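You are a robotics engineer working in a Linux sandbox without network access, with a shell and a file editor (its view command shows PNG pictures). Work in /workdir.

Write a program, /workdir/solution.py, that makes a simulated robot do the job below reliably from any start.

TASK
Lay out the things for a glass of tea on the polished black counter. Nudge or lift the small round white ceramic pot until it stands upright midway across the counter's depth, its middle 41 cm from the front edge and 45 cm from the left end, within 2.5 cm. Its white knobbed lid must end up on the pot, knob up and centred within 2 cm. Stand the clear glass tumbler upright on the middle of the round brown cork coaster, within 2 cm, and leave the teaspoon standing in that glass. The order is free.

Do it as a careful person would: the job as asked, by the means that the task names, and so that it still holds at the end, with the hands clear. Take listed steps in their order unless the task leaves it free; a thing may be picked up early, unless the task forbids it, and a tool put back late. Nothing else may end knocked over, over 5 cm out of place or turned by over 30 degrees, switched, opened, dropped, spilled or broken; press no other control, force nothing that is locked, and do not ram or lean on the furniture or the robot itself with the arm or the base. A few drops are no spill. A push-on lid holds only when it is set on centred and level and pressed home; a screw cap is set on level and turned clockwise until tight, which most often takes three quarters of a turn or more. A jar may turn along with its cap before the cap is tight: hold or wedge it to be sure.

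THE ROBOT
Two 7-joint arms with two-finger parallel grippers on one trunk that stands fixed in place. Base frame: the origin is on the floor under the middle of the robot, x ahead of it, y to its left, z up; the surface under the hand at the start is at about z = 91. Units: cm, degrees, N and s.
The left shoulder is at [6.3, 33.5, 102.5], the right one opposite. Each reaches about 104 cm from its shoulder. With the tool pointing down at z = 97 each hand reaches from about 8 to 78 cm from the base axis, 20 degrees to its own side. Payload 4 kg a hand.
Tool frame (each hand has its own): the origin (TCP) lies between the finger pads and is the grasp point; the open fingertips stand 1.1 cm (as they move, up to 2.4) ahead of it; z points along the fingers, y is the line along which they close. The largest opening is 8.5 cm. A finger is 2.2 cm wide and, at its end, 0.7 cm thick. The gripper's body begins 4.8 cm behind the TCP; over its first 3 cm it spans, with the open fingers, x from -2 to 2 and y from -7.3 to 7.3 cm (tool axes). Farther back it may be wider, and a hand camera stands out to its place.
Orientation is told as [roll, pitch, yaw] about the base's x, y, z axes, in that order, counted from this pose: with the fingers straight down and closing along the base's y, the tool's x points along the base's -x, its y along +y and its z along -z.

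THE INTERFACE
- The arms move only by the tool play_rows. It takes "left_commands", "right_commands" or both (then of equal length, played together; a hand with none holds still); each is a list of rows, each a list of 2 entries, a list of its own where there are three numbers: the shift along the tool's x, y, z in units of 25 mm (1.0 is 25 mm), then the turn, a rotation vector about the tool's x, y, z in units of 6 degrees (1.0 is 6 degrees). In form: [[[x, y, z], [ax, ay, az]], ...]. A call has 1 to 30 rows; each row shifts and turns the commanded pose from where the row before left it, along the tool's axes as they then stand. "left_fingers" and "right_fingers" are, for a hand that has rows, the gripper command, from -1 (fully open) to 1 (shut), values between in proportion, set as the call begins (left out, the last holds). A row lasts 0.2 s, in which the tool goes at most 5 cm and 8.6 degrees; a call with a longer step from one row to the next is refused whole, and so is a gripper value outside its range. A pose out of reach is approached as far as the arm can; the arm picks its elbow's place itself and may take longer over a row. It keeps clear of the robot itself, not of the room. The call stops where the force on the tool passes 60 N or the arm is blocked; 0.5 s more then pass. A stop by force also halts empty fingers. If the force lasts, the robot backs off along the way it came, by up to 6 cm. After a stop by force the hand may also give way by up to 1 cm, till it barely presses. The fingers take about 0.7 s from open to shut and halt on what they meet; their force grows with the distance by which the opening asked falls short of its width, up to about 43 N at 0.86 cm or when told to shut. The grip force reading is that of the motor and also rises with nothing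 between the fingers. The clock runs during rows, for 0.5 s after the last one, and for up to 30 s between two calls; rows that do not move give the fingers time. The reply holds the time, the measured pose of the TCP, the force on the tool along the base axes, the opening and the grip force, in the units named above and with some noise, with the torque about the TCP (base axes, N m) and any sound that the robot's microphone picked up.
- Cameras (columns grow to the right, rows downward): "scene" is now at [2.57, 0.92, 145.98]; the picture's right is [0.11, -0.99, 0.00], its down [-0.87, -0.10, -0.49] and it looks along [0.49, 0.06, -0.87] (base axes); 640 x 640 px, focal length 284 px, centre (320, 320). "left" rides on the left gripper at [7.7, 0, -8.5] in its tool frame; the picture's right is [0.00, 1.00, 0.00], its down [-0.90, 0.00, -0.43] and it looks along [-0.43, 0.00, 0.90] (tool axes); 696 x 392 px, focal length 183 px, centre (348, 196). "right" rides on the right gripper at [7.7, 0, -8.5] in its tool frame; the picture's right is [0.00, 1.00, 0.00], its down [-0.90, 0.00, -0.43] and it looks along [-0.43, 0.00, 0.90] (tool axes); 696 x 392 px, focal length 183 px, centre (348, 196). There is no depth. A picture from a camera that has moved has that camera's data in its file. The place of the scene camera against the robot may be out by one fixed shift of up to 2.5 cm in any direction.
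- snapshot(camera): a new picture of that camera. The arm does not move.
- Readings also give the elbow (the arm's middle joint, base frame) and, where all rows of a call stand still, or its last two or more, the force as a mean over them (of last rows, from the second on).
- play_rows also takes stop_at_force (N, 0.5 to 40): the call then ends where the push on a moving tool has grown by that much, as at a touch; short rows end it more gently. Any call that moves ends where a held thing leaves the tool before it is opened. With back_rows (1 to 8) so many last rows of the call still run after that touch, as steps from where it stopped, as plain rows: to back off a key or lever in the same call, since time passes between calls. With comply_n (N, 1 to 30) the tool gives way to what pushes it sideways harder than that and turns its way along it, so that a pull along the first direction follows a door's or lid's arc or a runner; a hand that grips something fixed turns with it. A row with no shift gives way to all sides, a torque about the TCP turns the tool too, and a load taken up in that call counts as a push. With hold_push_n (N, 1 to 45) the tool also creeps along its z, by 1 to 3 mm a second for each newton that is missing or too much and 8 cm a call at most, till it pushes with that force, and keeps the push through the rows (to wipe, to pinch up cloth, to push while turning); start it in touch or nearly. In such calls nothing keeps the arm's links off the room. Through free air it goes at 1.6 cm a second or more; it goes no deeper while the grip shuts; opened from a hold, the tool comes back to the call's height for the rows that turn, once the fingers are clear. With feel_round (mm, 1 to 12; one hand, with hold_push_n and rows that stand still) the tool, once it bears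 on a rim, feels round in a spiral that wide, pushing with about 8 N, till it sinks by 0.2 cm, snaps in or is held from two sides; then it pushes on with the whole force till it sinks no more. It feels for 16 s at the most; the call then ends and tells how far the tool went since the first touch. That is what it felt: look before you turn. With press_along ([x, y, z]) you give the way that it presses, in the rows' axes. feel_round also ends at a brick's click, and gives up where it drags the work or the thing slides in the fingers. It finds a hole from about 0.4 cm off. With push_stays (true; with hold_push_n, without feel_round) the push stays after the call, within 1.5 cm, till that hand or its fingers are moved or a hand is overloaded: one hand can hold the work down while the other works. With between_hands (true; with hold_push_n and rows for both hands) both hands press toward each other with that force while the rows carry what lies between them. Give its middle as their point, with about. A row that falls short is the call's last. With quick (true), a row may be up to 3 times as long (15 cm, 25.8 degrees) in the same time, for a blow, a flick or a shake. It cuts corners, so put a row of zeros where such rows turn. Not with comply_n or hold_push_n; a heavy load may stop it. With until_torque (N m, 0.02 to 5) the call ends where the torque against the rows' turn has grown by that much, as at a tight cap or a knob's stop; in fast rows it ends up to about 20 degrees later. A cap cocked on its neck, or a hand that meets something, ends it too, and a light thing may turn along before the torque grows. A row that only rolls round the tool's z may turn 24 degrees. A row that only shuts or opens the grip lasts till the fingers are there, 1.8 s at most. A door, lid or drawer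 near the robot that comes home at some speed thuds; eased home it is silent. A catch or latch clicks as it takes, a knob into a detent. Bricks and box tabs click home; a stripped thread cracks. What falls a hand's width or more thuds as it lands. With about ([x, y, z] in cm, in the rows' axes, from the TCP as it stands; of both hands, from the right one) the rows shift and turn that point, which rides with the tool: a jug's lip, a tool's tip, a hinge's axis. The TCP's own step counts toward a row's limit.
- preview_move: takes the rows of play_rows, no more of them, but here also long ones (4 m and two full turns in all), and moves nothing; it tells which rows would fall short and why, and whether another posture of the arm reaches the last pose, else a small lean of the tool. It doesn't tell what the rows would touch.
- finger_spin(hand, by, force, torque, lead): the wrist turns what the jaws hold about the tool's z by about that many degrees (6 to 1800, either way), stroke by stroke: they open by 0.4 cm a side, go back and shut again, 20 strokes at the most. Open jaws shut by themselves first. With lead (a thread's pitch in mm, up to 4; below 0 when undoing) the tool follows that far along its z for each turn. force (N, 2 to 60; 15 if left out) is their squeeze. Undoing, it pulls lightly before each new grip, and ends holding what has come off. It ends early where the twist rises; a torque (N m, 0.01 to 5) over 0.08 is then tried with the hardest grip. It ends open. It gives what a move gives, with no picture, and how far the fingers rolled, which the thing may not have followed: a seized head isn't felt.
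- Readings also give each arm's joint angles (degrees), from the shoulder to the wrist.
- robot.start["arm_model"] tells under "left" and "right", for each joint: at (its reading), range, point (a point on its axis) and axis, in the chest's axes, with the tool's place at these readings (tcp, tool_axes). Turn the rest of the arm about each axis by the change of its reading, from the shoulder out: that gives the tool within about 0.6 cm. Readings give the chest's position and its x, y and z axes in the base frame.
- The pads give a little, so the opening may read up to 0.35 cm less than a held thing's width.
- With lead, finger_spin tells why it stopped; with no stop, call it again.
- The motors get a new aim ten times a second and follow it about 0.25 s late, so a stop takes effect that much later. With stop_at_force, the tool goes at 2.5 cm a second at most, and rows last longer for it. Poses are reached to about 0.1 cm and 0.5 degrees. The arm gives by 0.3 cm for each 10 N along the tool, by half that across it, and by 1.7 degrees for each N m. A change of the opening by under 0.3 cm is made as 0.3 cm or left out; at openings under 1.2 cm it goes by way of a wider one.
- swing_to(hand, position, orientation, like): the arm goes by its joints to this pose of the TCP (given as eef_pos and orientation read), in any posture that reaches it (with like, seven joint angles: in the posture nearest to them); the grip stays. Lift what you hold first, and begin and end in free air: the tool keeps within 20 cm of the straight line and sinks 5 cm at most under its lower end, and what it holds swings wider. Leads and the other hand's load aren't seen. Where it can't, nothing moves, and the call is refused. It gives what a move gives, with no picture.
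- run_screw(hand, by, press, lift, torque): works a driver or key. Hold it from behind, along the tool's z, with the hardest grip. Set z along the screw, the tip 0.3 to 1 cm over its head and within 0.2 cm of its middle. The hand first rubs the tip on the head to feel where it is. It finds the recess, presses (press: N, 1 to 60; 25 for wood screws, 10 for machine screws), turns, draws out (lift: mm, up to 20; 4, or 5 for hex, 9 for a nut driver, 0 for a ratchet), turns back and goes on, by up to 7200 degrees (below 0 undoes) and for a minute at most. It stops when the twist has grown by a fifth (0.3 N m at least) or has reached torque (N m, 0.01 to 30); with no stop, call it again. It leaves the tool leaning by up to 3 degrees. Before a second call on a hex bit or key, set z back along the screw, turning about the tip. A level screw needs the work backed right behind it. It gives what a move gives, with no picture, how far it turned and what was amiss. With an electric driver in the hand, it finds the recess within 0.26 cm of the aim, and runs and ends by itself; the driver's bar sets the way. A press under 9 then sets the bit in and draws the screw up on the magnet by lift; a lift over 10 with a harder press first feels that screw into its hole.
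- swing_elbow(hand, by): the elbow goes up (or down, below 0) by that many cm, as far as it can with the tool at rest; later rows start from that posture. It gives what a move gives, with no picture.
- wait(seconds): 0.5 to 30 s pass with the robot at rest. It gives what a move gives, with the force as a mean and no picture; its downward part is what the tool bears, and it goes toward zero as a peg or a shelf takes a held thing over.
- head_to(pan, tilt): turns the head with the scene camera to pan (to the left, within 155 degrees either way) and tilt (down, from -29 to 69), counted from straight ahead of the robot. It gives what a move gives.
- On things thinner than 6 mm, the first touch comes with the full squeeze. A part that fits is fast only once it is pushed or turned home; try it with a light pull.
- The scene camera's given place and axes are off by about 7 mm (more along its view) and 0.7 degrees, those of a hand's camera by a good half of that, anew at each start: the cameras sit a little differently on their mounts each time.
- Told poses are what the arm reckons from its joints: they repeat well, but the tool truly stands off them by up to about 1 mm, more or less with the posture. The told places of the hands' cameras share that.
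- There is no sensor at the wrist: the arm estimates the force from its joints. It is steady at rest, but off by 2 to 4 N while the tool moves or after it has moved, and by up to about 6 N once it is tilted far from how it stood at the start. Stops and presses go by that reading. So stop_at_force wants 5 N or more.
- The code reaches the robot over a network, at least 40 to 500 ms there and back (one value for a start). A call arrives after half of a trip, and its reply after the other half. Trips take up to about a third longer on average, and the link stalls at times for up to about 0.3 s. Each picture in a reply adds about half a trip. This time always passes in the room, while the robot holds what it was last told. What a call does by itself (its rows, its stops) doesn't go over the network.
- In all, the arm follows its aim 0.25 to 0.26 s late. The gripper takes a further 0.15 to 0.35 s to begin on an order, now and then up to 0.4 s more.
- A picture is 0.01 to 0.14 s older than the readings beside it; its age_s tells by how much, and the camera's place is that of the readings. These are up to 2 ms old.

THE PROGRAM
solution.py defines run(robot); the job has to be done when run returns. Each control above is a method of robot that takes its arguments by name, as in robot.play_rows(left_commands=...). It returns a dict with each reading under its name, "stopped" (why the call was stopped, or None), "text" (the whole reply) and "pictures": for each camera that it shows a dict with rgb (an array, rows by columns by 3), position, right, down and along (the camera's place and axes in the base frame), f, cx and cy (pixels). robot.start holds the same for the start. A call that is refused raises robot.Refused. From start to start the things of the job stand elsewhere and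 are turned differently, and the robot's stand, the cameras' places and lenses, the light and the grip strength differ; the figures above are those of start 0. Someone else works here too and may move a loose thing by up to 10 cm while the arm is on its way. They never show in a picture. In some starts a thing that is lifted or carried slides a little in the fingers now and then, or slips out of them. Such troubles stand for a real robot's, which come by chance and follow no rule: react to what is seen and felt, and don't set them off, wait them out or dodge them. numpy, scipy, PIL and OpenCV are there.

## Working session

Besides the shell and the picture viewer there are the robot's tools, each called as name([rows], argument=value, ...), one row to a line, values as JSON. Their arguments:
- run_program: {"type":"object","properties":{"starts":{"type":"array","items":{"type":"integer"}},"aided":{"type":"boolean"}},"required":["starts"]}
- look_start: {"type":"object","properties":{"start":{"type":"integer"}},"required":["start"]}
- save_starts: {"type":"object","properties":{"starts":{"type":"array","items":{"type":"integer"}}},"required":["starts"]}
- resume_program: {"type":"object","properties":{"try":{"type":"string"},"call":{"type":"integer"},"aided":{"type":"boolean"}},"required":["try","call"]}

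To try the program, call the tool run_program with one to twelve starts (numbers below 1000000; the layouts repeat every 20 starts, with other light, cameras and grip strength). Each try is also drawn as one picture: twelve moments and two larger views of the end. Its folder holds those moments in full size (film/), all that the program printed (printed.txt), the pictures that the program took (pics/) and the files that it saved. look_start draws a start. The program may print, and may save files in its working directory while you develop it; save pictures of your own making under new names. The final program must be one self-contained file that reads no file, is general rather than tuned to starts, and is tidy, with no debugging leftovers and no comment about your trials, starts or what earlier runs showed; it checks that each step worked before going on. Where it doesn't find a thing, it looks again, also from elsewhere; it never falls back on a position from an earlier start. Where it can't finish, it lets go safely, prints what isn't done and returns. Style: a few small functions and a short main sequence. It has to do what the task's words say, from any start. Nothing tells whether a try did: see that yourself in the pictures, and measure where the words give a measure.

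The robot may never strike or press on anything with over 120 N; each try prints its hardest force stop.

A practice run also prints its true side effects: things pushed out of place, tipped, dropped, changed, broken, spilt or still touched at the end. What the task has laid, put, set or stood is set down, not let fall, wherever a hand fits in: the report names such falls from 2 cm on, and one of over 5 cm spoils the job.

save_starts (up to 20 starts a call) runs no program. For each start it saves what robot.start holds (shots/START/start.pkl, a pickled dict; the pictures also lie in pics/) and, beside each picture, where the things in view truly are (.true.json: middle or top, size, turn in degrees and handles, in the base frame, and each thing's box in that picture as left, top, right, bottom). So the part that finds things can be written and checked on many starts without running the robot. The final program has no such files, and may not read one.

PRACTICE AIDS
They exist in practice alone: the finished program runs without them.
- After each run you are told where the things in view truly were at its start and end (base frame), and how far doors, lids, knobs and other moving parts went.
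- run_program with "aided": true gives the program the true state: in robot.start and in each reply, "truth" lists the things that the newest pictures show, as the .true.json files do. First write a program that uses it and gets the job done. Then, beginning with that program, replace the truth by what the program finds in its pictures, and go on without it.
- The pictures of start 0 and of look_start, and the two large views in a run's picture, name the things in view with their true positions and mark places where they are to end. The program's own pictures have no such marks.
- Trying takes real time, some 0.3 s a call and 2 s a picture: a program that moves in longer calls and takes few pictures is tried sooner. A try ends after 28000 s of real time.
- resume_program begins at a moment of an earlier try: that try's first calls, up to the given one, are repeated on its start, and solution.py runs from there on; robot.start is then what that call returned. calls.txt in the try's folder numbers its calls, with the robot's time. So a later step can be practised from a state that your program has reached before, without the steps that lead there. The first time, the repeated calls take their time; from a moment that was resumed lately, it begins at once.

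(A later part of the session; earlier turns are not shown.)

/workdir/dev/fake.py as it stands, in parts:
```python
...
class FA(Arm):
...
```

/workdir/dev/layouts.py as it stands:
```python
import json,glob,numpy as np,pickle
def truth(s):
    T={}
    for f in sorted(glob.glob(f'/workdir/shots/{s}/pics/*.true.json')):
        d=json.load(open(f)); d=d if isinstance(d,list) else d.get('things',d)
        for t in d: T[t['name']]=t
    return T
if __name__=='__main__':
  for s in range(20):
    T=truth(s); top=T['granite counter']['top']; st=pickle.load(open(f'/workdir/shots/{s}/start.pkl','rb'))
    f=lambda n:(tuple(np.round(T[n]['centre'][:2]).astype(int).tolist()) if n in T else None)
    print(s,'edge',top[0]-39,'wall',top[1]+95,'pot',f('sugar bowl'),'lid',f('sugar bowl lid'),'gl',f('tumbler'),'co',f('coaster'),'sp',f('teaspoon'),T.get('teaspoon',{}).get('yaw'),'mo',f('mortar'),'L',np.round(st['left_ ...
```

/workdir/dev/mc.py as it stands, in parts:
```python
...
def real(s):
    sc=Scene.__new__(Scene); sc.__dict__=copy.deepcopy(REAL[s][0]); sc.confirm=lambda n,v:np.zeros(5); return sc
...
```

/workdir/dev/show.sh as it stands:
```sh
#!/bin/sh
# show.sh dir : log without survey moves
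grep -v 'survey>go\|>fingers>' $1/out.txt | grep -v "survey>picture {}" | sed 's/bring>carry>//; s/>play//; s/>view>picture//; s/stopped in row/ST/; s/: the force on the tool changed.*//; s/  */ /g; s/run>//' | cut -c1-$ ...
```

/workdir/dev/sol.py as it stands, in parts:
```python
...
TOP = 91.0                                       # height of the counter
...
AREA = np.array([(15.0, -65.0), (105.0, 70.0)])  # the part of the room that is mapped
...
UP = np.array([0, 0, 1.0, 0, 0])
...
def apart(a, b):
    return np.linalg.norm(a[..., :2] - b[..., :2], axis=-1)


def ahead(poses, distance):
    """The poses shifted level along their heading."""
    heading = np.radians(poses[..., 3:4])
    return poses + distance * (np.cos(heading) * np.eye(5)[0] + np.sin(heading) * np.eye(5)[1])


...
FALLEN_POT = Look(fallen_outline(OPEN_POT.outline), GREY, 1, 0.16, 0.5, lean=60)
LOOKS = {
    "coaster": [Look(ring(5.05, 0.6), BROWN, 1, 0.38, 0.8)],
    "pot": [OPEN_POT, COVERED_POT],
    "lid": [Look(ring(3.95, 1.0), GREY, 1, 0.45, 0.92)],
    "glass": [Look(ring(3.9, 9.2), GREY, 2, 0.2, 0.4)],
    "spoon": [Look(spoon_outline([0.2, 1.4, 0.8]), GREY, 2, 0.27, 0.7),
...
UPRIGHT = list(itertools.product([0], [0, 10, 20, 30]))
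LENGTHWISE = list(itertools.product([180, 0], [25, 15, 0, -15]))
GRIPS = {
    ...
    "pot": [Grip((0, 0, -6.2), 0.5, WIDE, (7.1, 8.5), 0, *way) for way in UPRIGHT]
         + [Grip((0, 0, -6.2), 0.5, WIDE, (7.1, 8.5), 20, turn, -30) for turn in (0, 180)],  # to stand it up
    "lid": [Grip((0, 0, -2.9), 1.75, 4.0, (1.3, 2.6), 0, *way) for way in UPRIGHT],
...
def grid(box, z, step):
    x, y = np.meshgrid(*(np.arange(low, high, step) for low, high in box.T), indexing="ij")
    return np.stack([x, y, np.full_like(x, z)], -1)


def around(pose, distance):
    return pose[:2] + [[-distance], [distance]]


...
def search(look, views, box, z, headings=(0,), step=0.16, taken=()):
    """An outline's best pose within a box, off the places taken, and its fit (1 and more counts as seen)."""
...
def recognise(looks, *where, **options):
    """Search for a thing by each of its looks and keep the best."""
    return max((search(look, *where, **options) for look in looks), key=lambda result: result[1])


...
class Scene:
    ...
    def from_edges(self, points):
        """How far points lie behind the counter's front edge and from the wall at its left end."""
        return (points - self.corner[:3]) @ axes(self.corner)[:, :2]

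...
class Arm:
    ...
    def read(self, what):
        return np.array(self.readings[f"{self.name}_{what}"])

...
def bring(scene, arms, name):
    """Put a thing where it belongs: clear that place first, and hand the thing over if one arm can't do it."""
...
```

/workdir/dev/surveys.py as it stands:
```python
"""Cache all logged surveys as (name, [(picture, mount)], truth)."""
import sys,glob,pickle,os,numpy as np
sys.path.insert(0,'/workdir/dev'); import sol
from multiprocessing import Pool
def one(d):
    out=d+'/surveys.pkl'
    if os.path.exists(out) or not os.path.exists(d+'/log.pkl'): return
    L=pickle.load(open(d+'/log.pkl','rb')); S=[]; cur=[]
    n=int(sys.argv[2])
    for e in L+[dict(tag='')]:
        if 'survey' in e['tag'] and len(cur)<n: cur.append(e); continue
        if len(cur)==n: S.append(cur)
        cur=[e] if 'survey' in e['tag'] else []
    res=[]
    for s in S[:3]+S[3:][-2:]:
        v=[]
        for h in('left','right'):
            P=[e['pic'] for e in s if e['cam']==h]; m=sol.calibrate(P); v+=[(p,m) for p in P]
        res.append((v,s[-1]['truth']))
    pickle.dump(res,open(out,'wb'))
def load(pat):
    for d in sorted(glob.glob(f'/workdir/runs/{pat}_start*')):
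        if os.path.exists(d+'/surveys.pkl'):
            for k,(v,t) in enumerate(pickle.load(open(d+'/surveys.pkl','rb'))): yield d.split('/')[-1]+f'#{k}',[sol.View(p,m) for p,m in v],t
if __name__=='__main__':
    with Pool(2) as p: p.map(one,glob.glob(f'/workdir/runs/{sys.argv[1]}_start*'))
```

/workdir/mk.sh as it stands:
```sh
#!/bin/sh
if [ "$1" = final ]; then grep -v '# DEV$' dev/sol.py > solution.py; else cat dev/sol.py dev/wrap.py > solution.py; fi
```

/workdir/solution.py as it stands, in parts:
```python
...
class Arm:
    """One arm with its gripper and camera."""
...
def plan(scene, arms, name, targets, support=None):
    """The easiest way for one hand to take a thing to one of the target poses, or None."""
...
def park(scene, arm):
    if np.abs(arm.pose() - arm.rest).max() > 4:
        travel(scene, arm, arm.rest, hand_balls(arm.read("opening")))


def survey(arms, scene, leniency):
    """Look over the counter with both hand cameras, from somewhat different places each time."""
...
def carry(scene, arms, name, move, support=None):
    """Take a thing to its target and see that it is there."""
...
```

```bash
cd /workdir && dev/show.sh runs/030_start134 170 | grep -v "^ *way\|untwist\|survey>" | cut -c1-175 | awk 'NR<=45'; echo ......; grep -n "find spoon\|Looking\|plan \|left the tool\|spoon':\|poon'" runs/030_start134/out.txt | cut -c1-170 | tail -n 50
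```

```text
 find coaster [ 77.35 -33. 91. 0. 0. ] 1.63
 find pot [ 57.52 -8.73 93.5 310. 60. ] 1.03 1.54 -0.73
 find lid [42.73 21.41 91. 0. 0. ] 2.44
 find glass [ 78.02 -33. 91.6 0. 0. ] 0.92 1.2
 find spoon [ 52.11 37.4 91. 108. 0. ] 1.68 0.53
 plan pot spot 23.0 left (20, 0, -30) [ 57.5 -8.7 93.5 310. 60. ] [ 74.3 14.6 91. 225. 0. ]
 [542] r park>travel>go>order n=10 p=[32.03, -62.02, 118.07] q3=42.7 q67=[100.3, 27.4] ely=-36.41 F=[-1.6, -1.7, -0.9] o=8.5 
 [547] l pick>travel>go>order n=12 p=[53.85, -4.52, 102.03] q3=-12.8 q67=[38.5, 16.3] ely=26.2 F=[0.7, 0.7, -0.3] o=8.5 
 pic 10 l pick {}
 confirm pot [ 57.25 -8.83 93.5 307. 60. ] [-0.27 -0.1 0. -3. 0. ] 2.63
 [548] l pick>go>order n=1 p=[53.83, -4.42, 101.61] q3=-15.2 q67=[37.9, 21.4] ely=26.8 F=[-0.2, -1.2, 0.8] o=8.5 
 pic 11 l pick {}
 confirm pot [ 57.24 -8.8 93.5 307. 60. ] [-0.01 0.02 0. 0. 0. ] 2.66
 [550] l pick>go>order n=1 p=[53.87, -4.25, 100.53] q3=-15.3 q67=[36.0, 21.9] ely=26.71 F=[1.0, -1.0, -1.0] o=8.5 
 [553] l pick>feel>order n=12 p=[53.95, -4.28, 97.02] q3=-15.3 q67=[30.8, 22.0] ely=26.1 F=[2.2, 0.2, 1.6] o=8.5 
 [554] l pick>go>order n=1 p=[53.83, -4.26, 97.1] q3=-15.2 q67=[30.9, 21.9] ely=26.12 F=[0.8, 0.0, 0.2] o=8.5 
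 [558] l place>go>order n=4 p=[53.84, -4.31, 100.07] q3=-15.1 q67=[35.7, 21.3] ely=26.51 F=[0.1, -0.3, -3.2] o=7.8 
 [562] l place>travel>go>order n=18 p=[74.04, 14.42, 100.78] q3=-10.0 q67=[81.0, 101.3] ely=20.11 F=[-1.6, -3.1, -3.4] o=7.8 
 [563] l place>go>order n=1 p=[74.04, 14.45, 100.46] q3=-9.8 q67=[81.4, 101.4] ely=19.81 F=[-0.3, -2.1, -2.2] o=7.8 
 [564] l place>go>order n=1 p=[74.06, 14.43, 99.69] q3=-10.0 q67=[79.2, 100.8] ely=20.19 F=[0.5, -2.1, -2.3] o=7.8 
 [567] l place>feel>order n=11 p=[74.11, 14.52, 97.76] q3=-9.7 q67=[77.2, 99.0] ely=20.09 F=[1.5, -2.2, 0.2] o=7.8 ST 10 (left hand)
 short 0.13
 [571] l let_go>back_off>go>order n=5 p=[71.62, 11.88, 103.82] q3=-9.8 q67=[85.9, 100.9] ely=18.8 F=[1.1, -0.8, -1.4] o=8.5 
 pic 12 l view>picture {' bowl': ([74.4, 14.7, 94.2], 0)}
 confirm pot [ 74.36 14.77 91. 225. 0. ] [0.11 0.16 0. 0. 0. ] 2.7
 plan lid pot 15.7 left (0, 0, 30) [42.7 21.4 91. 15. 0. ] [74.4 14.8 96.8 45. 0. ]
 [580] l pick>travel>go>order n=29 p=[41.92, 21.21, 100.39] q3=-50.0 q67=[43.1, -77.5] ely=33.9 F=[1.2, -1.6, 0.3] o=4.02 
 pic 13 l pick {}
 confirm lid [42.7 21.41 91. 0. 0. ] [-0.04 0. 0. 0. 0. ] 1.38
 [582] l pick>go>order n=1 p=[41.86, 21.24, 99.89] q3=-49.9 q67=[42.9, -78.0] ely=34.0 F=[1.1, -2.2, -0.9] o=4.02 
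 pic 14 l pick {}
 confirm lid [42.7 21.38 91. 0. 0. ] [ 0.01 -0.03 0. 0. 0. ] 1.43
 [583] l pick>go>order n=1 p=[41.85, 21.24, 98.9] q3=-49.7 q67=[42.1, -81.6] ely=34.21 F=[1.7, -0.8, 0.3] o=4.02 
 [586] l pick>feel>order n=12 p=[41.85, 21.07, 95.46] q3=-47.5 q67=[40.0, -96.4] ely=34.4 F=[0.7, -2.3, -0.2] o=4.02 
 [587] l pick>go>order n=1 p=[41.83, 21.19, 95.43] q3=-47.4 q67=[39.8, -96.3] ely=34.42 F=[0.7, -3.6, -1.1] o=4.02 
 [591] l place>go>order n=4 p=[41.88, 21.16, 98.46] q3=-48.8 q67=[41.6, -84.7] ely=34.18 F=[0.4, -2.7, -2.8] o=1.95 
 [596] l place>travel>go>order n=19 p=[68.01, 8.4, 104.0] q3=-32.6 q67=[91.7, -89.4] ely=20.39 F=[0.9, -2.9, -1.7] o=1.95 
 pic 15 l place {'l lid': ([68.6, 9.0, 101.4], 0)}
 confirm pot [ 74.3 14.78 91. 225. 0. ] [-0.06 0.01 0. 0. 0. ] 2.48
 swing left [35.4, 20.21, 129.8]
 [600] l place>go>order n=5 p=[73.72, 14.2, 104.24] q3=-29.5 q67=[90.7, -79.2] ely=22.11 F=[1.5, -1.8, -3.1] o=1.95 
 swing left [37.09, 21.09, 128.2]
 [603] l place>go>order n=2 p=[73.62, 14.19, 103.15] q3=-20.9 q67=[87.1, -79.1] ely=21.18 F=[0.3, -1.5, -0.6] o=1.95 
 [606] l place>feel>order n=10 p=[73.71, 14.19, 101.25] q3=-20.4 q67=[83.4, -81.8] ely=21.62 F=[0.3, -1.7, -0.4] o=1.95 ST 10 (left hand)
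 short 0.03
......
2:  pic 0 l survey>picture {' bowl': ([55.6, -6.5, 95.1], 59), 'l lid': ([42.7, 21.3, 92.8], 0), 'mbler': ([77.7, -33.0, 96.2], 0), 'aster': ([77.4, -33.1, 91.3], 0), 'sp
27:  find spoon [ 52.11  37.4   91.   108.     0.  ] 1.68 0.53
28:  plan pot spot 23.0 left (20, 0, -30) [ 57.5  -8.7  93.5 310.   60. ] [ 74.3  14.6  91.  225.    0. ]
54:  plan lid pot 15.7 left (0, 0, 30) [42.7 21.4 91.  15.   0. ] [74.4 14.8 96.8 45.   0. ]
82:  plan spoon glass 2130.1 left (20, 180, 15) [ 52.1  37.4  91.  108.    0. ] [ 79.  -33.5 100.6 150.  -75. ]
83:  plan spoon None 5.7 left (0, 180, 0) [ 52.1  37.4  91.  108.    0. ] [ 43.3   7.   91.  135.    0. ]
100:  [635] l bring>set_aside>carry>place>travel>go>play>order n=18 p=[51.63, 29.24, 96.5] q3=-12.9 q67=[65.0, 59.3] ely=34.91 F=[1.6, -2.6, -2.0] o=0.0 stopped in row 4 
105:Looking again: stopped in row 4 (left hand): the held thing left the tool; the commanded pose is now the measured one
109:  pic 19 l survey>picture {'spoon': ([52.3, 35.4, 91.8], 18)}
135:  find spoon [ 52.33  35.66  91.   108.     0.  ] 1.51 0.72
136:  plan spoon glass 2129.6 left (20, 180, 15) [ 52.3  35.7  91.  108.    0. ] [ 79.  -33.5 100.6 150.  -75. ]
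137:  plan spoon None 5.4 left (0, 180, 0) [ 52.3  35.7  91.  108.    0. ] [ 43.3  13.   91.  150.    0. ]
161:  pic 31 l bring>set_aside>carry>view>picture {'spoon': ([43.5, 12.7, 91.8], 18)}
163:  plan spoon glass 11.6 right (0, 180, 15) [ 43.4  12.9  91.  150.    0. ] [ 79.  -33.5 100.6 150.  -75. ]
180:  [762] r bring>carry>place>travel>go>play>order n=28 p=[61.71, -13.13, 101.5] q3=8.6 q67=[94.0, -31.8] ely=-22.68 F=[-0.8, -1.6, -1.1] o=0.0 stopped in row 17 (right
185:Looking again: stopped in row 17 (right hand): the held thing left the tool; the commanded pose is now the measured one
189:  pic 34 l survey>picture {'spoon': ([58.6, -9.6, 91.8], 18)}
216:  find spoon [ 58.66  -9.44  91.   192.     0.  ] 1.63 0.55
217:  plan spoon glass 1049.9 right (20, 180, 15) [ 58.7  -9.4  91.  192.    0. ] [ 78.8 -32.3 100.6 225.  -75. ]
218:  plan spoon None 5.0 right (0, 180, 0) [ 58.7  -9.4  91.  192.    0. ] [ 43.3 -20.   91.  210.    0. ]
242:  pic 46 r bring>set_aside>carry>view>picture {'spoon': ([43.5, -20.0, 91.8], 18)}
244:  plan spoon glass 10.8 right (0, 180, 15) [ 43.3 -20.   91.  211.    0. ] [ 78.9 -32.6 100.6 210.  -75. ]
259:  [881] r bring>carry>place>travel>go>play>order n=22 p=[61.91, -35.13, 107.5] q3=11.2 q67=[83.4, 39.9] ely=-33.11 F=[-0.6, -0.7, -0.8] o=0.0 stopped in row 16 (right
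264:Looking again: stopped in row 16 (right hand): the held thing left the tool; the commanded pose is now the measured one
268:  pic 49 l survey>picture {'spoon': ([65.9, -35.1, 92.0], 11)}
293:  find spoon [ 66.01 -35.17  91.   192.     0.  ] 1.39 0.67
294:  plan spoon glass 1055.5 right (20, 180, 15) [ 66.  -35.2  91.  192.    0. ] [ 78.8 -33.8 100.6 135.  -75. ]
295:  plan spoon None 5.9 right (0, 180, -15) [ 66.  -35.2  91.  192.    0. ] [ 43.2 -20.   91.  195.    0. ]
312:  [961] r bring>set_aside>carry>place>travel>go>play>order n=16 p=[53.32, -24.08, 96.22] q3=12.4 q67=[43.6, 11.3] ely=-29.1 F=[1.3, -2.7, -1.2] o=0.0 stopped in row 1
317:Looking again: stopped in row 11 (right hand): the held thing left the tool; the commanded pose is now the measured one
321:  pic 61 l survey>picture {'spoon': ([55.0, -27.3, 91.8], 13)}
346:  find spoon [ 54.95 -27.21  91.   196.     0.  ] 1.27 0.65
347:  plan spoon glass 11.3 right (0, 180, 15) [ 55.  -27.2  91.  196.    0. ] [ 79.  -33.5 100.6 150.  -75. ]
365:  pic 73 r bring>carry>place>view>picture {'spoon': ([66.7, -26.1, 110.4], 97)}
377:  pic 74 l survey>picture {'spoon': ([76.1, -32.9, 98.7], 53)}
402:  find spoon [ 86.22 -53.83  91.   264.     0.  ] 0.77 0.76
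403:Looking again: the spoon was not found
433:  find spoon [ 78.05 -33.05  98.25 356.     0.  ] 0.77 0.83
434:Looking again: the spoon was not found
463:  find spoon [ 78.06 -33.05  98.25 354.     0.  ] 0.76 1.04
```

View /workdir/runs/030_start134/film.png

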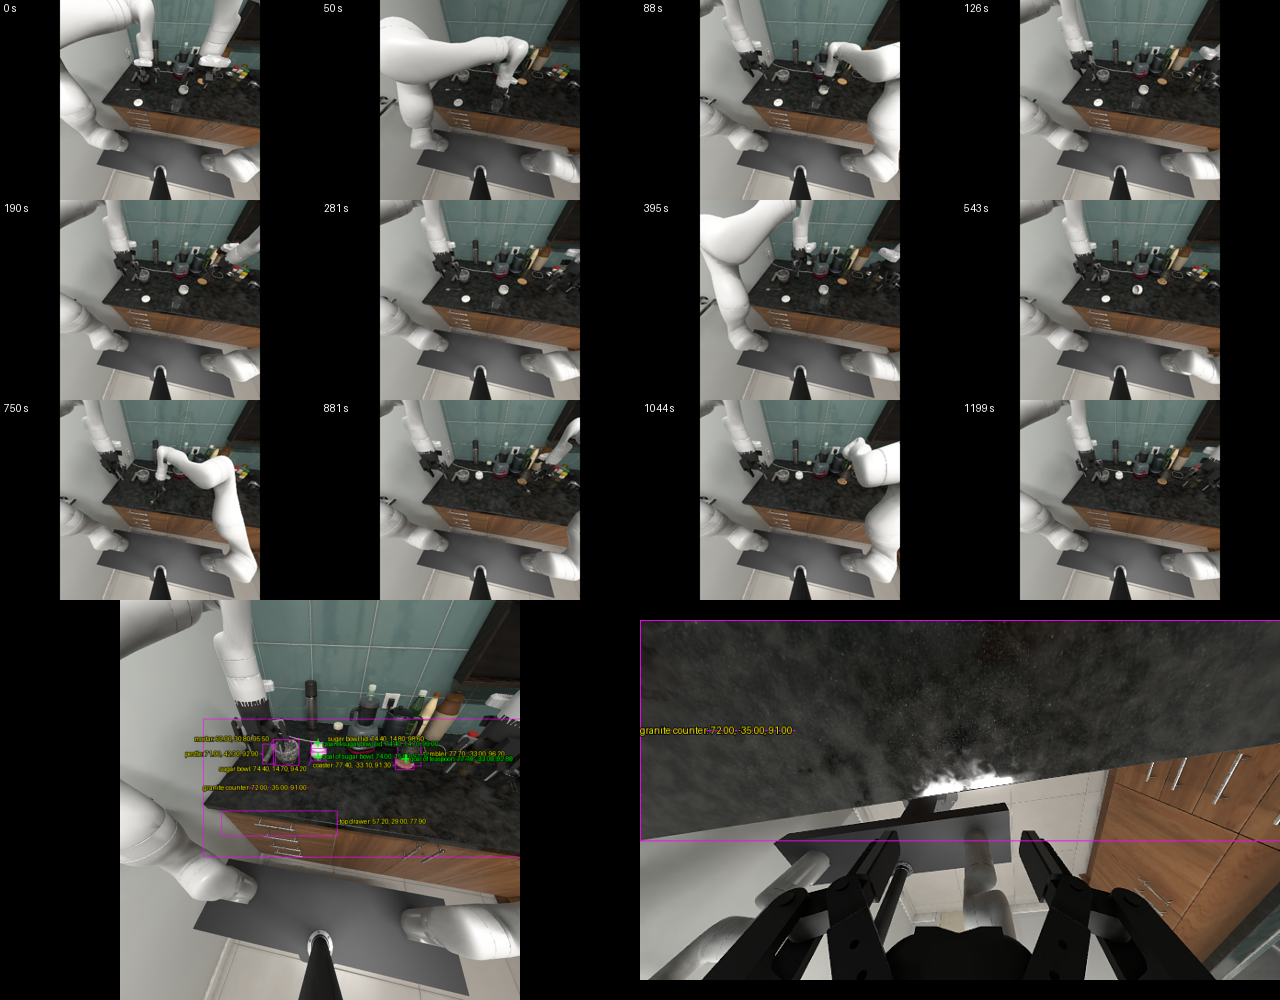

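```bash
cd /workdir && ls dev/*.pkl && cat dev/mc2.py dev/fake.py | head -120
```

```text
dev/C.pkl
dev/M6.pkl
dev/close.pkl
dev/m134.pkl
dev/scenes012.pkl
dev/scenes014.pkl
dev/scenes017.pkl
"""Offline planner test on made-up layouts."""
import sys; sys.path.insert(0,'/workdir/dev')
from mc import *
RANGE={'pot':((6,40),(34,75)),'lid':((5,34),(22,62)),'glass':((4,32),(45,100)),'coaster':((8,45),(60,100)),'spoon':((4,32),(10,62))}
def make(k):
    rng=np.random.default_rng(1000+k); s=k%20; sc=real(s); sc.M=np.array(REAL[s][1]['mortar']['centre'],float)
    if k%3==2:
        d=np.array([rng.choice([-5,0,5]),rng.choice([-5,0,5])])
        if sc.corner[0]+d[0]<20 or sc.corner[0]+d[0]>41: d[0]=0
        if sc.corner[1]+d[1]<52: d[1]=0
        sc.clutter=ndimage.shift(sc.clutter,d,order=0,mode='nearest'); sc.corner[:2]+=d; sc.poses['spot'][:2]+=d; sc.M[:2]+=d
    C=grid(AREA,TOP,1.0)[sc.clutter>0]
    for n in RANGE: sc.poses[n]=np.array([0,-200.,91,0,0])
    for n,(a,b) in RANGE.items():
        for _ in range(2000):
            p=np.r_[sc.corner[:2]+[rng.uniform(*a),-rng.uniform(*b)],91,rng.uniform(0,360) if n=='spoon' else 0,0]
            u=underside(n,p)
            if min(apart(p,sc.poses[o]) for o in RANGE if o!=n)<11 or sc.from_edges(u).min()<1: continue
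            if min(apart(u[:,None],underside(o,sc.poses[o])).min() for o in RANGE if o!=n)<3: continue
            if apart(u[:,None],C).min()<(2 if n=='spoon' else 4) or apart(u,sc.M).min()<8.5: continue
            if n in('pot','coaster') and apart(p,sc.poses['spot'])<(8 if n=='pot' else 14): continue
            break
        sc.poses[n]=p
    return sc
def one(k,verbose=False):
    sc=make(k); arms=[FA('left'),FA('right')]; out=io.StringIO(); errs=[]; sol.RANDOM=np.random.default_rng(k)
    info=f"corner {sc.corner[:2].round()} "+' '.join(f"{n}{sc.from_edges(sc.poses[n][:3]).round().astype(int)}" for n in RANGE)+f" h{sc.poses['spoon'][3]:.0f} M{sc.from_edges(sc.M).round()}"
    with contextlib.redirect_stdout(out):
      for rnd in range(3):
        try:
            for n in GRIPS:
                if not sc.is_done(n): bring(sc,arms,n)
            break
        except Trouble as e:
            errs.append(str(e)); sc.clutter=ndimage.minimum_filter(sc.clutter,3)
            for a in arms: a.p=np.array([38,27*a.side,118,0,0.]); a.o=8.52
      else: errs.append('FAIL')
    if verbose: print(out.getvalue())
    return info,errs
if __name__=='__main__':
    a,b=map(int,sys.argv[1:3])
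    for k in range(a,b):
        info,errs=one(k,b-a==1)
        if errs or b-a==1: print(k,info,errs[0] if errs else '',errs[-1:],flush=True)
"""Offline planner test: a kinematic fake of Arm with true poses."""
import sys,io,contextlib; sys.path.insert(0,'/workdir/dev')
import sol; from sol import *
from layouts import truth
NAME={'pot':'sugar bowl','lid':'sugar bowl lid','glass':'tumbler','coaster':'coaster','spoon':'teaspoon'}
class FA(Arm):
    def __init__(s,name):
        class R: start={}
        Arm.__init__(s,R,name); s.p=np.array([38,31*s.side,118,0,0.]); s.o=8.52; s.path=[]
    def pose(s): return s.p.copy()
    def tool_axes(s): return axes(s.p)
    def go(s,*poses,step=4): s.p=poses[-1].copy(); s.path+=list(poses)
    def feel(s,p): s.p=p.copy(); return .6
    def fingers(s,o): s.o=o
    def read(s,w): return s.o
    def holds(s,n): return s.o==0
    def view(s): return None
def scene_of(T):
    sc=Scene.__new__(Scene); top=T['granite counter']['top']; sc.corner=np.array([top[0]-39,top[1]+94.5,91,0,0.])
    sc.poses={n:np.r_[T[NAME[n]]['centre'][:2],91,T[NAME[n]]['yaw'] if n=='spoon' else 0,0] for n in LOOKS}
    g=sc.corner+[41,-45,0,0,0]; sc.poses['spot']=g; P=grid(AREA,91,1.); H=np.zeros(P.shape[:2])
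    if 'mortar' in T:
        d=apart(P,np.array(T['mortar']['centre'])); H=np.where(d<9,np.clip(24-2.2*d,6,21),0)
    for off,r in(((14,-23),8.5),((19.5,-42),8),((19,-52),3)): H[apart(P,g+np.r_[off,0,0,0])<r]=30
    H[P[...,0]>g[0]+24]=30
    sc.clutter=H; sc.confirm=lambda n,v:np.zeros(5); return sc
def trial(T,verbose=False):
    sc=scene_of(T); arms=[FA('left'),FA('right')]; out=io.StringIO(); err=None
    with contextlib.redirect_stdout(out):
        try:
            for n in GRIPS: bring(sc,arms,n)
            for a in arms: park(sc,a)
        except Trouble as e: err=e
    L=out.getvalue().splitlines()
    if verbose: print('\n'.join(L))
    ways=[np.array(l[l.rindex('[')+1:-1].split(),float).min() for l in L if l.startswith('  way')]
    return err,[l for l in L if l.startswith('  plan')],ways
if __name__=='__main__':
  for s in map(int,sys.argv[1:]) if len(sys.argv)>1 else range(20):
    err,P,W=trial(truth(s),len(sys.argv)>1)
    print(s,err,' | '.join(' '.join(p.split('[')[0].split()[1:]) for p in P),np.round(min(W),1) if W else '')
```

```bash
cd /workdir && cat > dev/t_fallen3.py <<'E'
import sys; sys.path.insert(0,'/workdir/dev')
import surveys; from sol import *
R=[]
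for name,views,t in surveys.load(sys.argv[1]):
    c=np.array(t['sugar bowl']['centre']); g=np.array(t['granite counter']['top'] if 'top' in t['granite counter'] else t['granite counter']['centre'])
    corner=np.array([g[0]-39,g[1]+95]); box=corner+[(0,-120),(54,0)]
    a=recognise(LOOKS['pot'],views,around(c,1.5),TOP)[1]; b=search(FALLEN_POT,views,box,TOP+2.5,range(0,360,10),0.2)[1]
    R.append((a,b))
R=np.array(R); print(len(R),'upright min',R[:,0].min().round(2),'fallen max',R[:,1].max().round(2),'ratio max',(R[:,1]/R[:,0]).max().round(2))
E
(python3 dev/t_fallen3.py '01[2347]' & python3 dev/t_fallen3.py '02[038]'; wait)
```

```text
33 upright min 1.26 fallen max 0.88 ratio max 0.51
86 upright min 1.28 fallen max 0.98 ratio max 0.55
```

```bash
cd /workdir && cat > dev/mc3.py <<'E'
"""Offline planner test: the pot lies fallen somewhere between its start and its spot."""
import sys; sys.path.insert(0,'/workdir/dev')
from mc import *
import collections
def one(k):
    rng=np.random.default_rng(k); sc=real(k%20); sol.RANDOM=np.random.default_rng(k)
    sc.poses['glass']=sc.poses['coaster']+0.6*UP; C=grid(AREA,TOP,1.0)[sc.clutter>0]; p0=sc.poses['pot'].copy()
    for _ in range(500):
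        c=p0+rng.random()**2*(sc.poses['spot']-p0)+np.r_[rng.normal(size=2)*3,0,0,0]
        if min(apart(c,sc.poses[o]) for o in('lid','spoon','glass'))>10 and apart(c,C).min()>4.5 and sc.from_edges(c[:3])[0]>3: break
    c[3]=rng.uniform(0,360); sc.poses['pot']=ahead(c,2.8)+[0,0,2.5,0,60]
    arms=[FA('left'),FA('right')]; out=io.StringIO(); errs=[]
    with contextlib.redirect_stdout(out):
      for rnd in range(3):
        try: bring(sc,arms,'pot'); break
        except Trouble as e:
            errs.append(str(e)); sc.clutter=ndimage.minimum_filter(sc.clutter,3)
            for a in arms: a.p=np.array([38,27*a.side,118,0,0.]); a.o=8.52
      else: errs.append('FAIL')
    return c,errs,[' '.join(l.split('[')[0].split()[2:]) for l in out.getvalue().splitlines() if l.startswith('  plan')]
N=collections.Counter()
for k in range(*map(int,sys.argv[1:3])):
    c,errs,P=one(k)
    if errs: print(k,c.round(),errs[0],errs[-1],P[:2],flush=True)
    else: N[P[0 if len(P)==1 else 1].split('(')[1]+str(len(P))]+=1
print(N)
E
(python3 dev/mc3.py 0 60 > /tmp/a.txt & python3 dev/mc3.py 60 120 > /tmp/b.txt; wait); cat /tmp/a.txt /tmp/b.txt
```

```text
5 [ 50. -12.  91. 147.   0.] no hand can take the pot FAIL ['spot 1047.2 right (20, 180, -30)', 'None 1047.0 right (20, 180, -30)']
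17 [ 67.   9.  91. 133.   0.] no hand can take the pot FAIL ['spot 2450.9 right (20, 0, -30)', 'None 2449.3 right (20, 0, -30)']
20 [ 46.  -5.  91. 188.   0.] no hand can take the pot FAIL ['spot 2139.0 left (20, 180, -30)', 'None 2137.2 left (20, 180, -30)']
22 [ 59.  -9.  91. 235.   0.] no hand can take the pot FAIL ['spot 1065.4 left (20, 180, -30)', 'None 1061.1 left (0, 0, 0)']
24 [ 59.   3.  91. 182.   0.] no hand can take the pot FAIL ['spot 2498.8 left (20, 180, -30)', 'None 2499.2 left (20, 180, -30)']
26 [ 59.   1.  91. 228.   0.] no hand can take the pot FAIL ['spot 1073.9 left (20, 180, -30)', 'None 1073.8 left (20, 0, -30)']
27 [ 60.  15.  91. 116.   0.] no hand can take the pot FAIL ['spot 2061.5 right (20, 180, -30)', 'None 2061.6 right (20, 180, -30)']
31 [ 67.  13.  91. 170.   0.] no hand can take the pot FAIL ['spot 2795.1 left (20, 180, -30)', 'None 2795.1 left (20, 180, -30)']
39 [ 62.  15.  91. 110.   0.] no hand can take the pot FAIL ['spot 2057.4 right (20, 180, -30)', 'None 2057.5 right (20, 180, -30)']
46 [ 68.   6.  91. 224.   0.] no hand can take the pot FAIL ['spot 2334.6 left (20, 180, -30)', 'None 2335.0 left (20, 180, -30)']
49 [ 60.  10.  91. 225.   0.] no hand can take the pot FAIL ['spot 1093.2 left (20, 0, -30)', 'None 1092.9 left (20, 0, -30)']
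54 [ 57.  -6.  91. 208.   0.] no hand can take the pot FAIL ['spot 2256.3 left (20, 180, -30)', 'None 2458.5 right (20, 180, -30)']
57 [ 64.  17.  91. 123.   0.] no hand can take the pot FAIL ['spot 2249.0 right (20, 180, -30)', 'None 2248.9 right (20, 180, -30)']
59 [ 67.  20.  91. 136.   0.] no hand can take the pot FAIL ['spot 2553.8 left (20, 180, -30)', 'None 2562.2 left (20, 180, -30)']
Counter({'20, 180, -30)1': 26, '20, 0, -30)1': 12, '0, 0, 0)1': 5, '0, 0, 10)1': 2, '20, 0, -30)3': 1})
63 [ 64.   0.  91. 182.   0.] no hand can take the pot FAIL ['spot 2860.3 left (20, 180, -30)', 'None 2871.8 left (20, 180, -30)']
64 [ 67.   5.  91. 115.   0.] no hand can take the pot FAIL ['spot 2194.3 right (20, 0, -30)', 'None 2193.2 right (20, 0, -30)']
66 [ 63.   6.  91. 225.   0.] no hand can take the pot FAIL ['spot 2190.7 left (20, 0, -30)', 'None 2190.1 left (20, 0, -30)']
69 [ 60.  17.  91. 265.   0.] no hand can take the pot FAIL ['spot 2061.2 left (20, 180, -30)', 'None 2062.1 left (20, 180, -30)']
74 [ 71.  12.  91. 241.   0.] no hand can take the pot FAIL ['spot 2231.3 left (20, 0, -30)', 'None 2398.3 left (0, 0, 0)']
75 [ 70.  -3.  91. 246.   0.] no hand can take the pot FAIL ['spot 2179.6 left (20, 180, -30)', 'None 2160.6 left (0, 0, 0)']
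76 [ 71.  10.  91. 260.   0.] no hand can take the pot FAIL ['spot 1057.3 left (20, 0, -30)', 'None 1056.5 left (20, 0, -30)']
77 [ 63.  19.  91. 120.   0.] no hand can take the pot FAIL ['spot 2216.9 right (20, 180, -30)', 'None 2217.4 right (20, 180, -30)']
80 [ 52.   1.  91. 214.   0.] no hand can take the pot FAIL ['spot 1049.4 left (20, 180, -30)', 'None 1047.1 left (20, 180, -30)']
87 [ 55.  14.  91. 173.   0.] no hand can take the pot FAIL ['spot 2289.3 left (20, 180, -30)', 'None 2297.1 left (20, 180, -30)']
92 [ 62.   0.  91. 120.   0.] no hand can take the pot FAIL ['spot 2726.0 left (20, 180, -30)', 'None 1042.2 right (20, 0, -30)']
93 [ 67.  12.  91. 157.   0.] no hand can take the pot FAIL ['spot 2822.2 left (20, 180, -30)', 'None 2822.3 left (20, 180, -30)']
98 [ 65.  12.  91. 105.   0.] no hand can take the pot FAIL ['spot 1048.1 right (20, 180, -30)', 'None 1048.3 right (20, 0, -30)']
101 [ 55.  11.  91. 213.   0.] no hand can take the pot FAIL ['spot 1088.8 left (20, 180, -30)', 'None 1091.3 left (20, 0, -30)']
102 [ 68.  -4.  91. 107.   0.] no hand can take the pot FAIL ['spot 2078.7 right (20, 180, -30)', 'None 2075.1 right (20, 0, -30)']
107 [ 51.  12.  91. 265.   0.] no hand can take the pot no hand can take the pot ['spot 1040.6 left (20, 0, -30)', 'None 1041.9 left (20, 0, -30)']
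108 [ 39.  10.  91. 172.   0.] no hand can take the pot FAIL ['spot 1031.2 left (20, 180, -30)', 'None 1031.7 left (20, 180, -30)']
109 [ 61.   9.  91. 119.   0.] no hand can take the pot FAIL ['spot 2083.3 right (20, 180, -30)', 'None 2083.0 right (20, 0, -30)']
110 [ 70.  18.  91. 181.   0.] no hand can take the pot FAIL ['spot 2910.0 left (20, 180, -30)', 'None 2910.0 left (20, 180, -30)']
111 [ 49.  17.  91. 237.   0.] no hand can take the pot no hand can take the pot ['spot 2043.8 left (20, 0, -30)', 'None 2042.8 left (20, 0, -30)']
113 [ 68. -11.  91. 220.   0.] no hand can take the pot FAIL ['spot 2689.9 left (20, 180, -30)', 'None 2689.9 left (20, 0, -30)']
117 [ 69.   7.  91. 130.   0.] no hand can take the pot FAIL ['spot 2492.0 right (20, 0, -30)', 'None 2491.1 right (20, 0, -30)']
Counter({'20, 180, -30)1': 18, '20, 0, -30)1': 13, '0, 0, 0)1': 3, '0, 0, 10)1': 3, '20, 0, -30)3': 1})
```

```bash
cd /workdir && python3 - <<'E'
s=open('dev/sol.py').read()
def rep(a,b):
    global s
    assert s.count(a)==1,(a,s.count(a)); s=s.replace(a,b)
rep('''(7.1, 8.5), 20, turn, -30) for turn in (0, 180)],  # to stand it up''','''(7.1, 8.5), 20, *way) for way in RIGHTING],     # if it has fallen''')
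rep('''LENGTHWISE = list''','''RIGHTING = list(itertools.product([180, 0], [-30, -45, -60]))
LENGTHWISE = list''')
open('dev/sol.py','w').write(s)
E
(python3 dev/mc3.py 0 60 > /tmp/a.txt & python3 dev/mc3.py 60 120 > /tmp/b.txt; wait); cat /tmp/a.txt /tmp/b.txt
```

```text
17 [ 67.   9.  91. 133.   0.] no hand can take the pot FAIL ['spot 1067.1 left (20, 180, -60)', 'None 1068.4 left (20, 180, -60)']
31 [ 67.  13.  91. 170.   0.] no hand can take the pot FAIL ['spot 1054.8 left (20, 180, -60)', 'None 1054.7 left (20, 180, -60)']
46 [ 68.   6.  91. 224.   0.] no hand can take the pot FAIL ['spot 2081.6 left (20, 180, -60)', 'None 2083.4 left (20, 180, -60)']
Counter({'20, 180, -60)1': 19, '20, 180, -30)1': 15, '20, 180, -45)1': 7, '0, 0, 0)1': 5, '20, 0, -45)1': 5, '20, 0, -30)1': 4, '0, 0, 10)1': 2})
63 [ 64.   0.  91. 182.   0.] no hand can take the pot FAIL ['spot 2096.4 left (20, 180, -60)', 'None 2103.9 right (20, 180, -60)']
64 [ 67.   5.  91. 115.   0.] no hand can take the pot FAIL ['spot 2107.6 left (20, 180, -60)', 'None 2109.5 left (20, 180, -60)']
74 [ 71.  12.  91. 241.   0.] no hand can take the pot FAIL ['spot 2097.5 left (20, 180, -60)', 'None 2235.1 left (20, 0, -30)']
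75 [ 70.  -3.  91. 246.   0.] no hand can take the pot FAIL ['spot 2180.0 left (20, 180, -30)', 'None 2160.6 left (0, 0, 0)']
76 [ 71.  10.  91. 260.   0.] no hand can take the pot FAIL ['spot 1057.1 left (20, 0, -30)', 'None 1056.8 left (20, 0, -30)']
93 [ 67.  12.  91. 157.   0.] no hand can take the pot FAIL ['spot 1059.8 left (20, 180, -60)', 'None 1059.7 left (20, 180, -60)']
102 [ 68.  -4.  91. 107.   0.] no hand can take the pot FAIL ['spot 1068.3 right (20, 0, -45)', 'None 1067.7 right (20, 0, -45)']
110 [ 70.  18.  91. 181.   0.] no hand can take the pot FAIL ['spot 2084.3 left (20, 180, -60)', 'None 2084.3 left (20, 180, -60)']
113 [ 68. -11.  91. 220.   0.] no hand can take the pot FAIL ['spot 2133.6 right (20, 180, -60)', 'None 2134.2 right (20, 180, -60)']
117 [ 69.   7.  91. 130.   0.] no hand can take the pot FAIL ['spot 2131.3 left (20, 180, -60)', 'None 2133.4 left (20, 180, -60)']
Counter({'20, 180, -60)1': 15, '20, 180, -45)1': 9, '20, 180, -30)1': 9, '20, 0, -45)1': 5, '20, 0, -60)1': 4, '0, 0, 0)1': 3, '0, 0, 10)1': 3, '20, 0, -30)1': 2})
```

```bash
cd /workdir && cat > dev/tip.py <<'E'

# ---- lay the pot on its side first ----
_real = _run
def _run(robot):
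    rng = np.random.default_rng(int(abs(robot.start['left_eef_pos'][0] * 1000 + robot.start['right_eef_pos'][1] * 77)))
    arms, scene, heading = [Arm(robot, "left"), Arm(robot, "right")], None, rng.uniform(60, 300)
    for _ in range(4):
        try:
            scene = survey(arms, scene, 0)
            if scene.poses['pot'][4]: break
            for k in range(200):
                p = np.r_[scene.corner[0] + rng.uniform(10, 30), rng.uniform(-12, 18), TOP + 2.5, heading, 60]
                if min(apart(ahead(p, -2.8), scene.poses[o]) for o in LOOKS if o != 'pot') < 12: continue
                move = plan(scene, arms, 'pot', p[None])
                if move: break
            carry(scene, arms, 'pot', move); print("laid down", p.round())
            for arm in arms: park(scene, arm)
            break
        except Trouble as e: print("tip trouble", e)
    robot.start = dict(robot.last); print("real run")
    _real(robot)
E
./mk.sh && cat dev/tip.py >> solution.py && python3 -c "import solution" && echo ok
```

```text
ok
```

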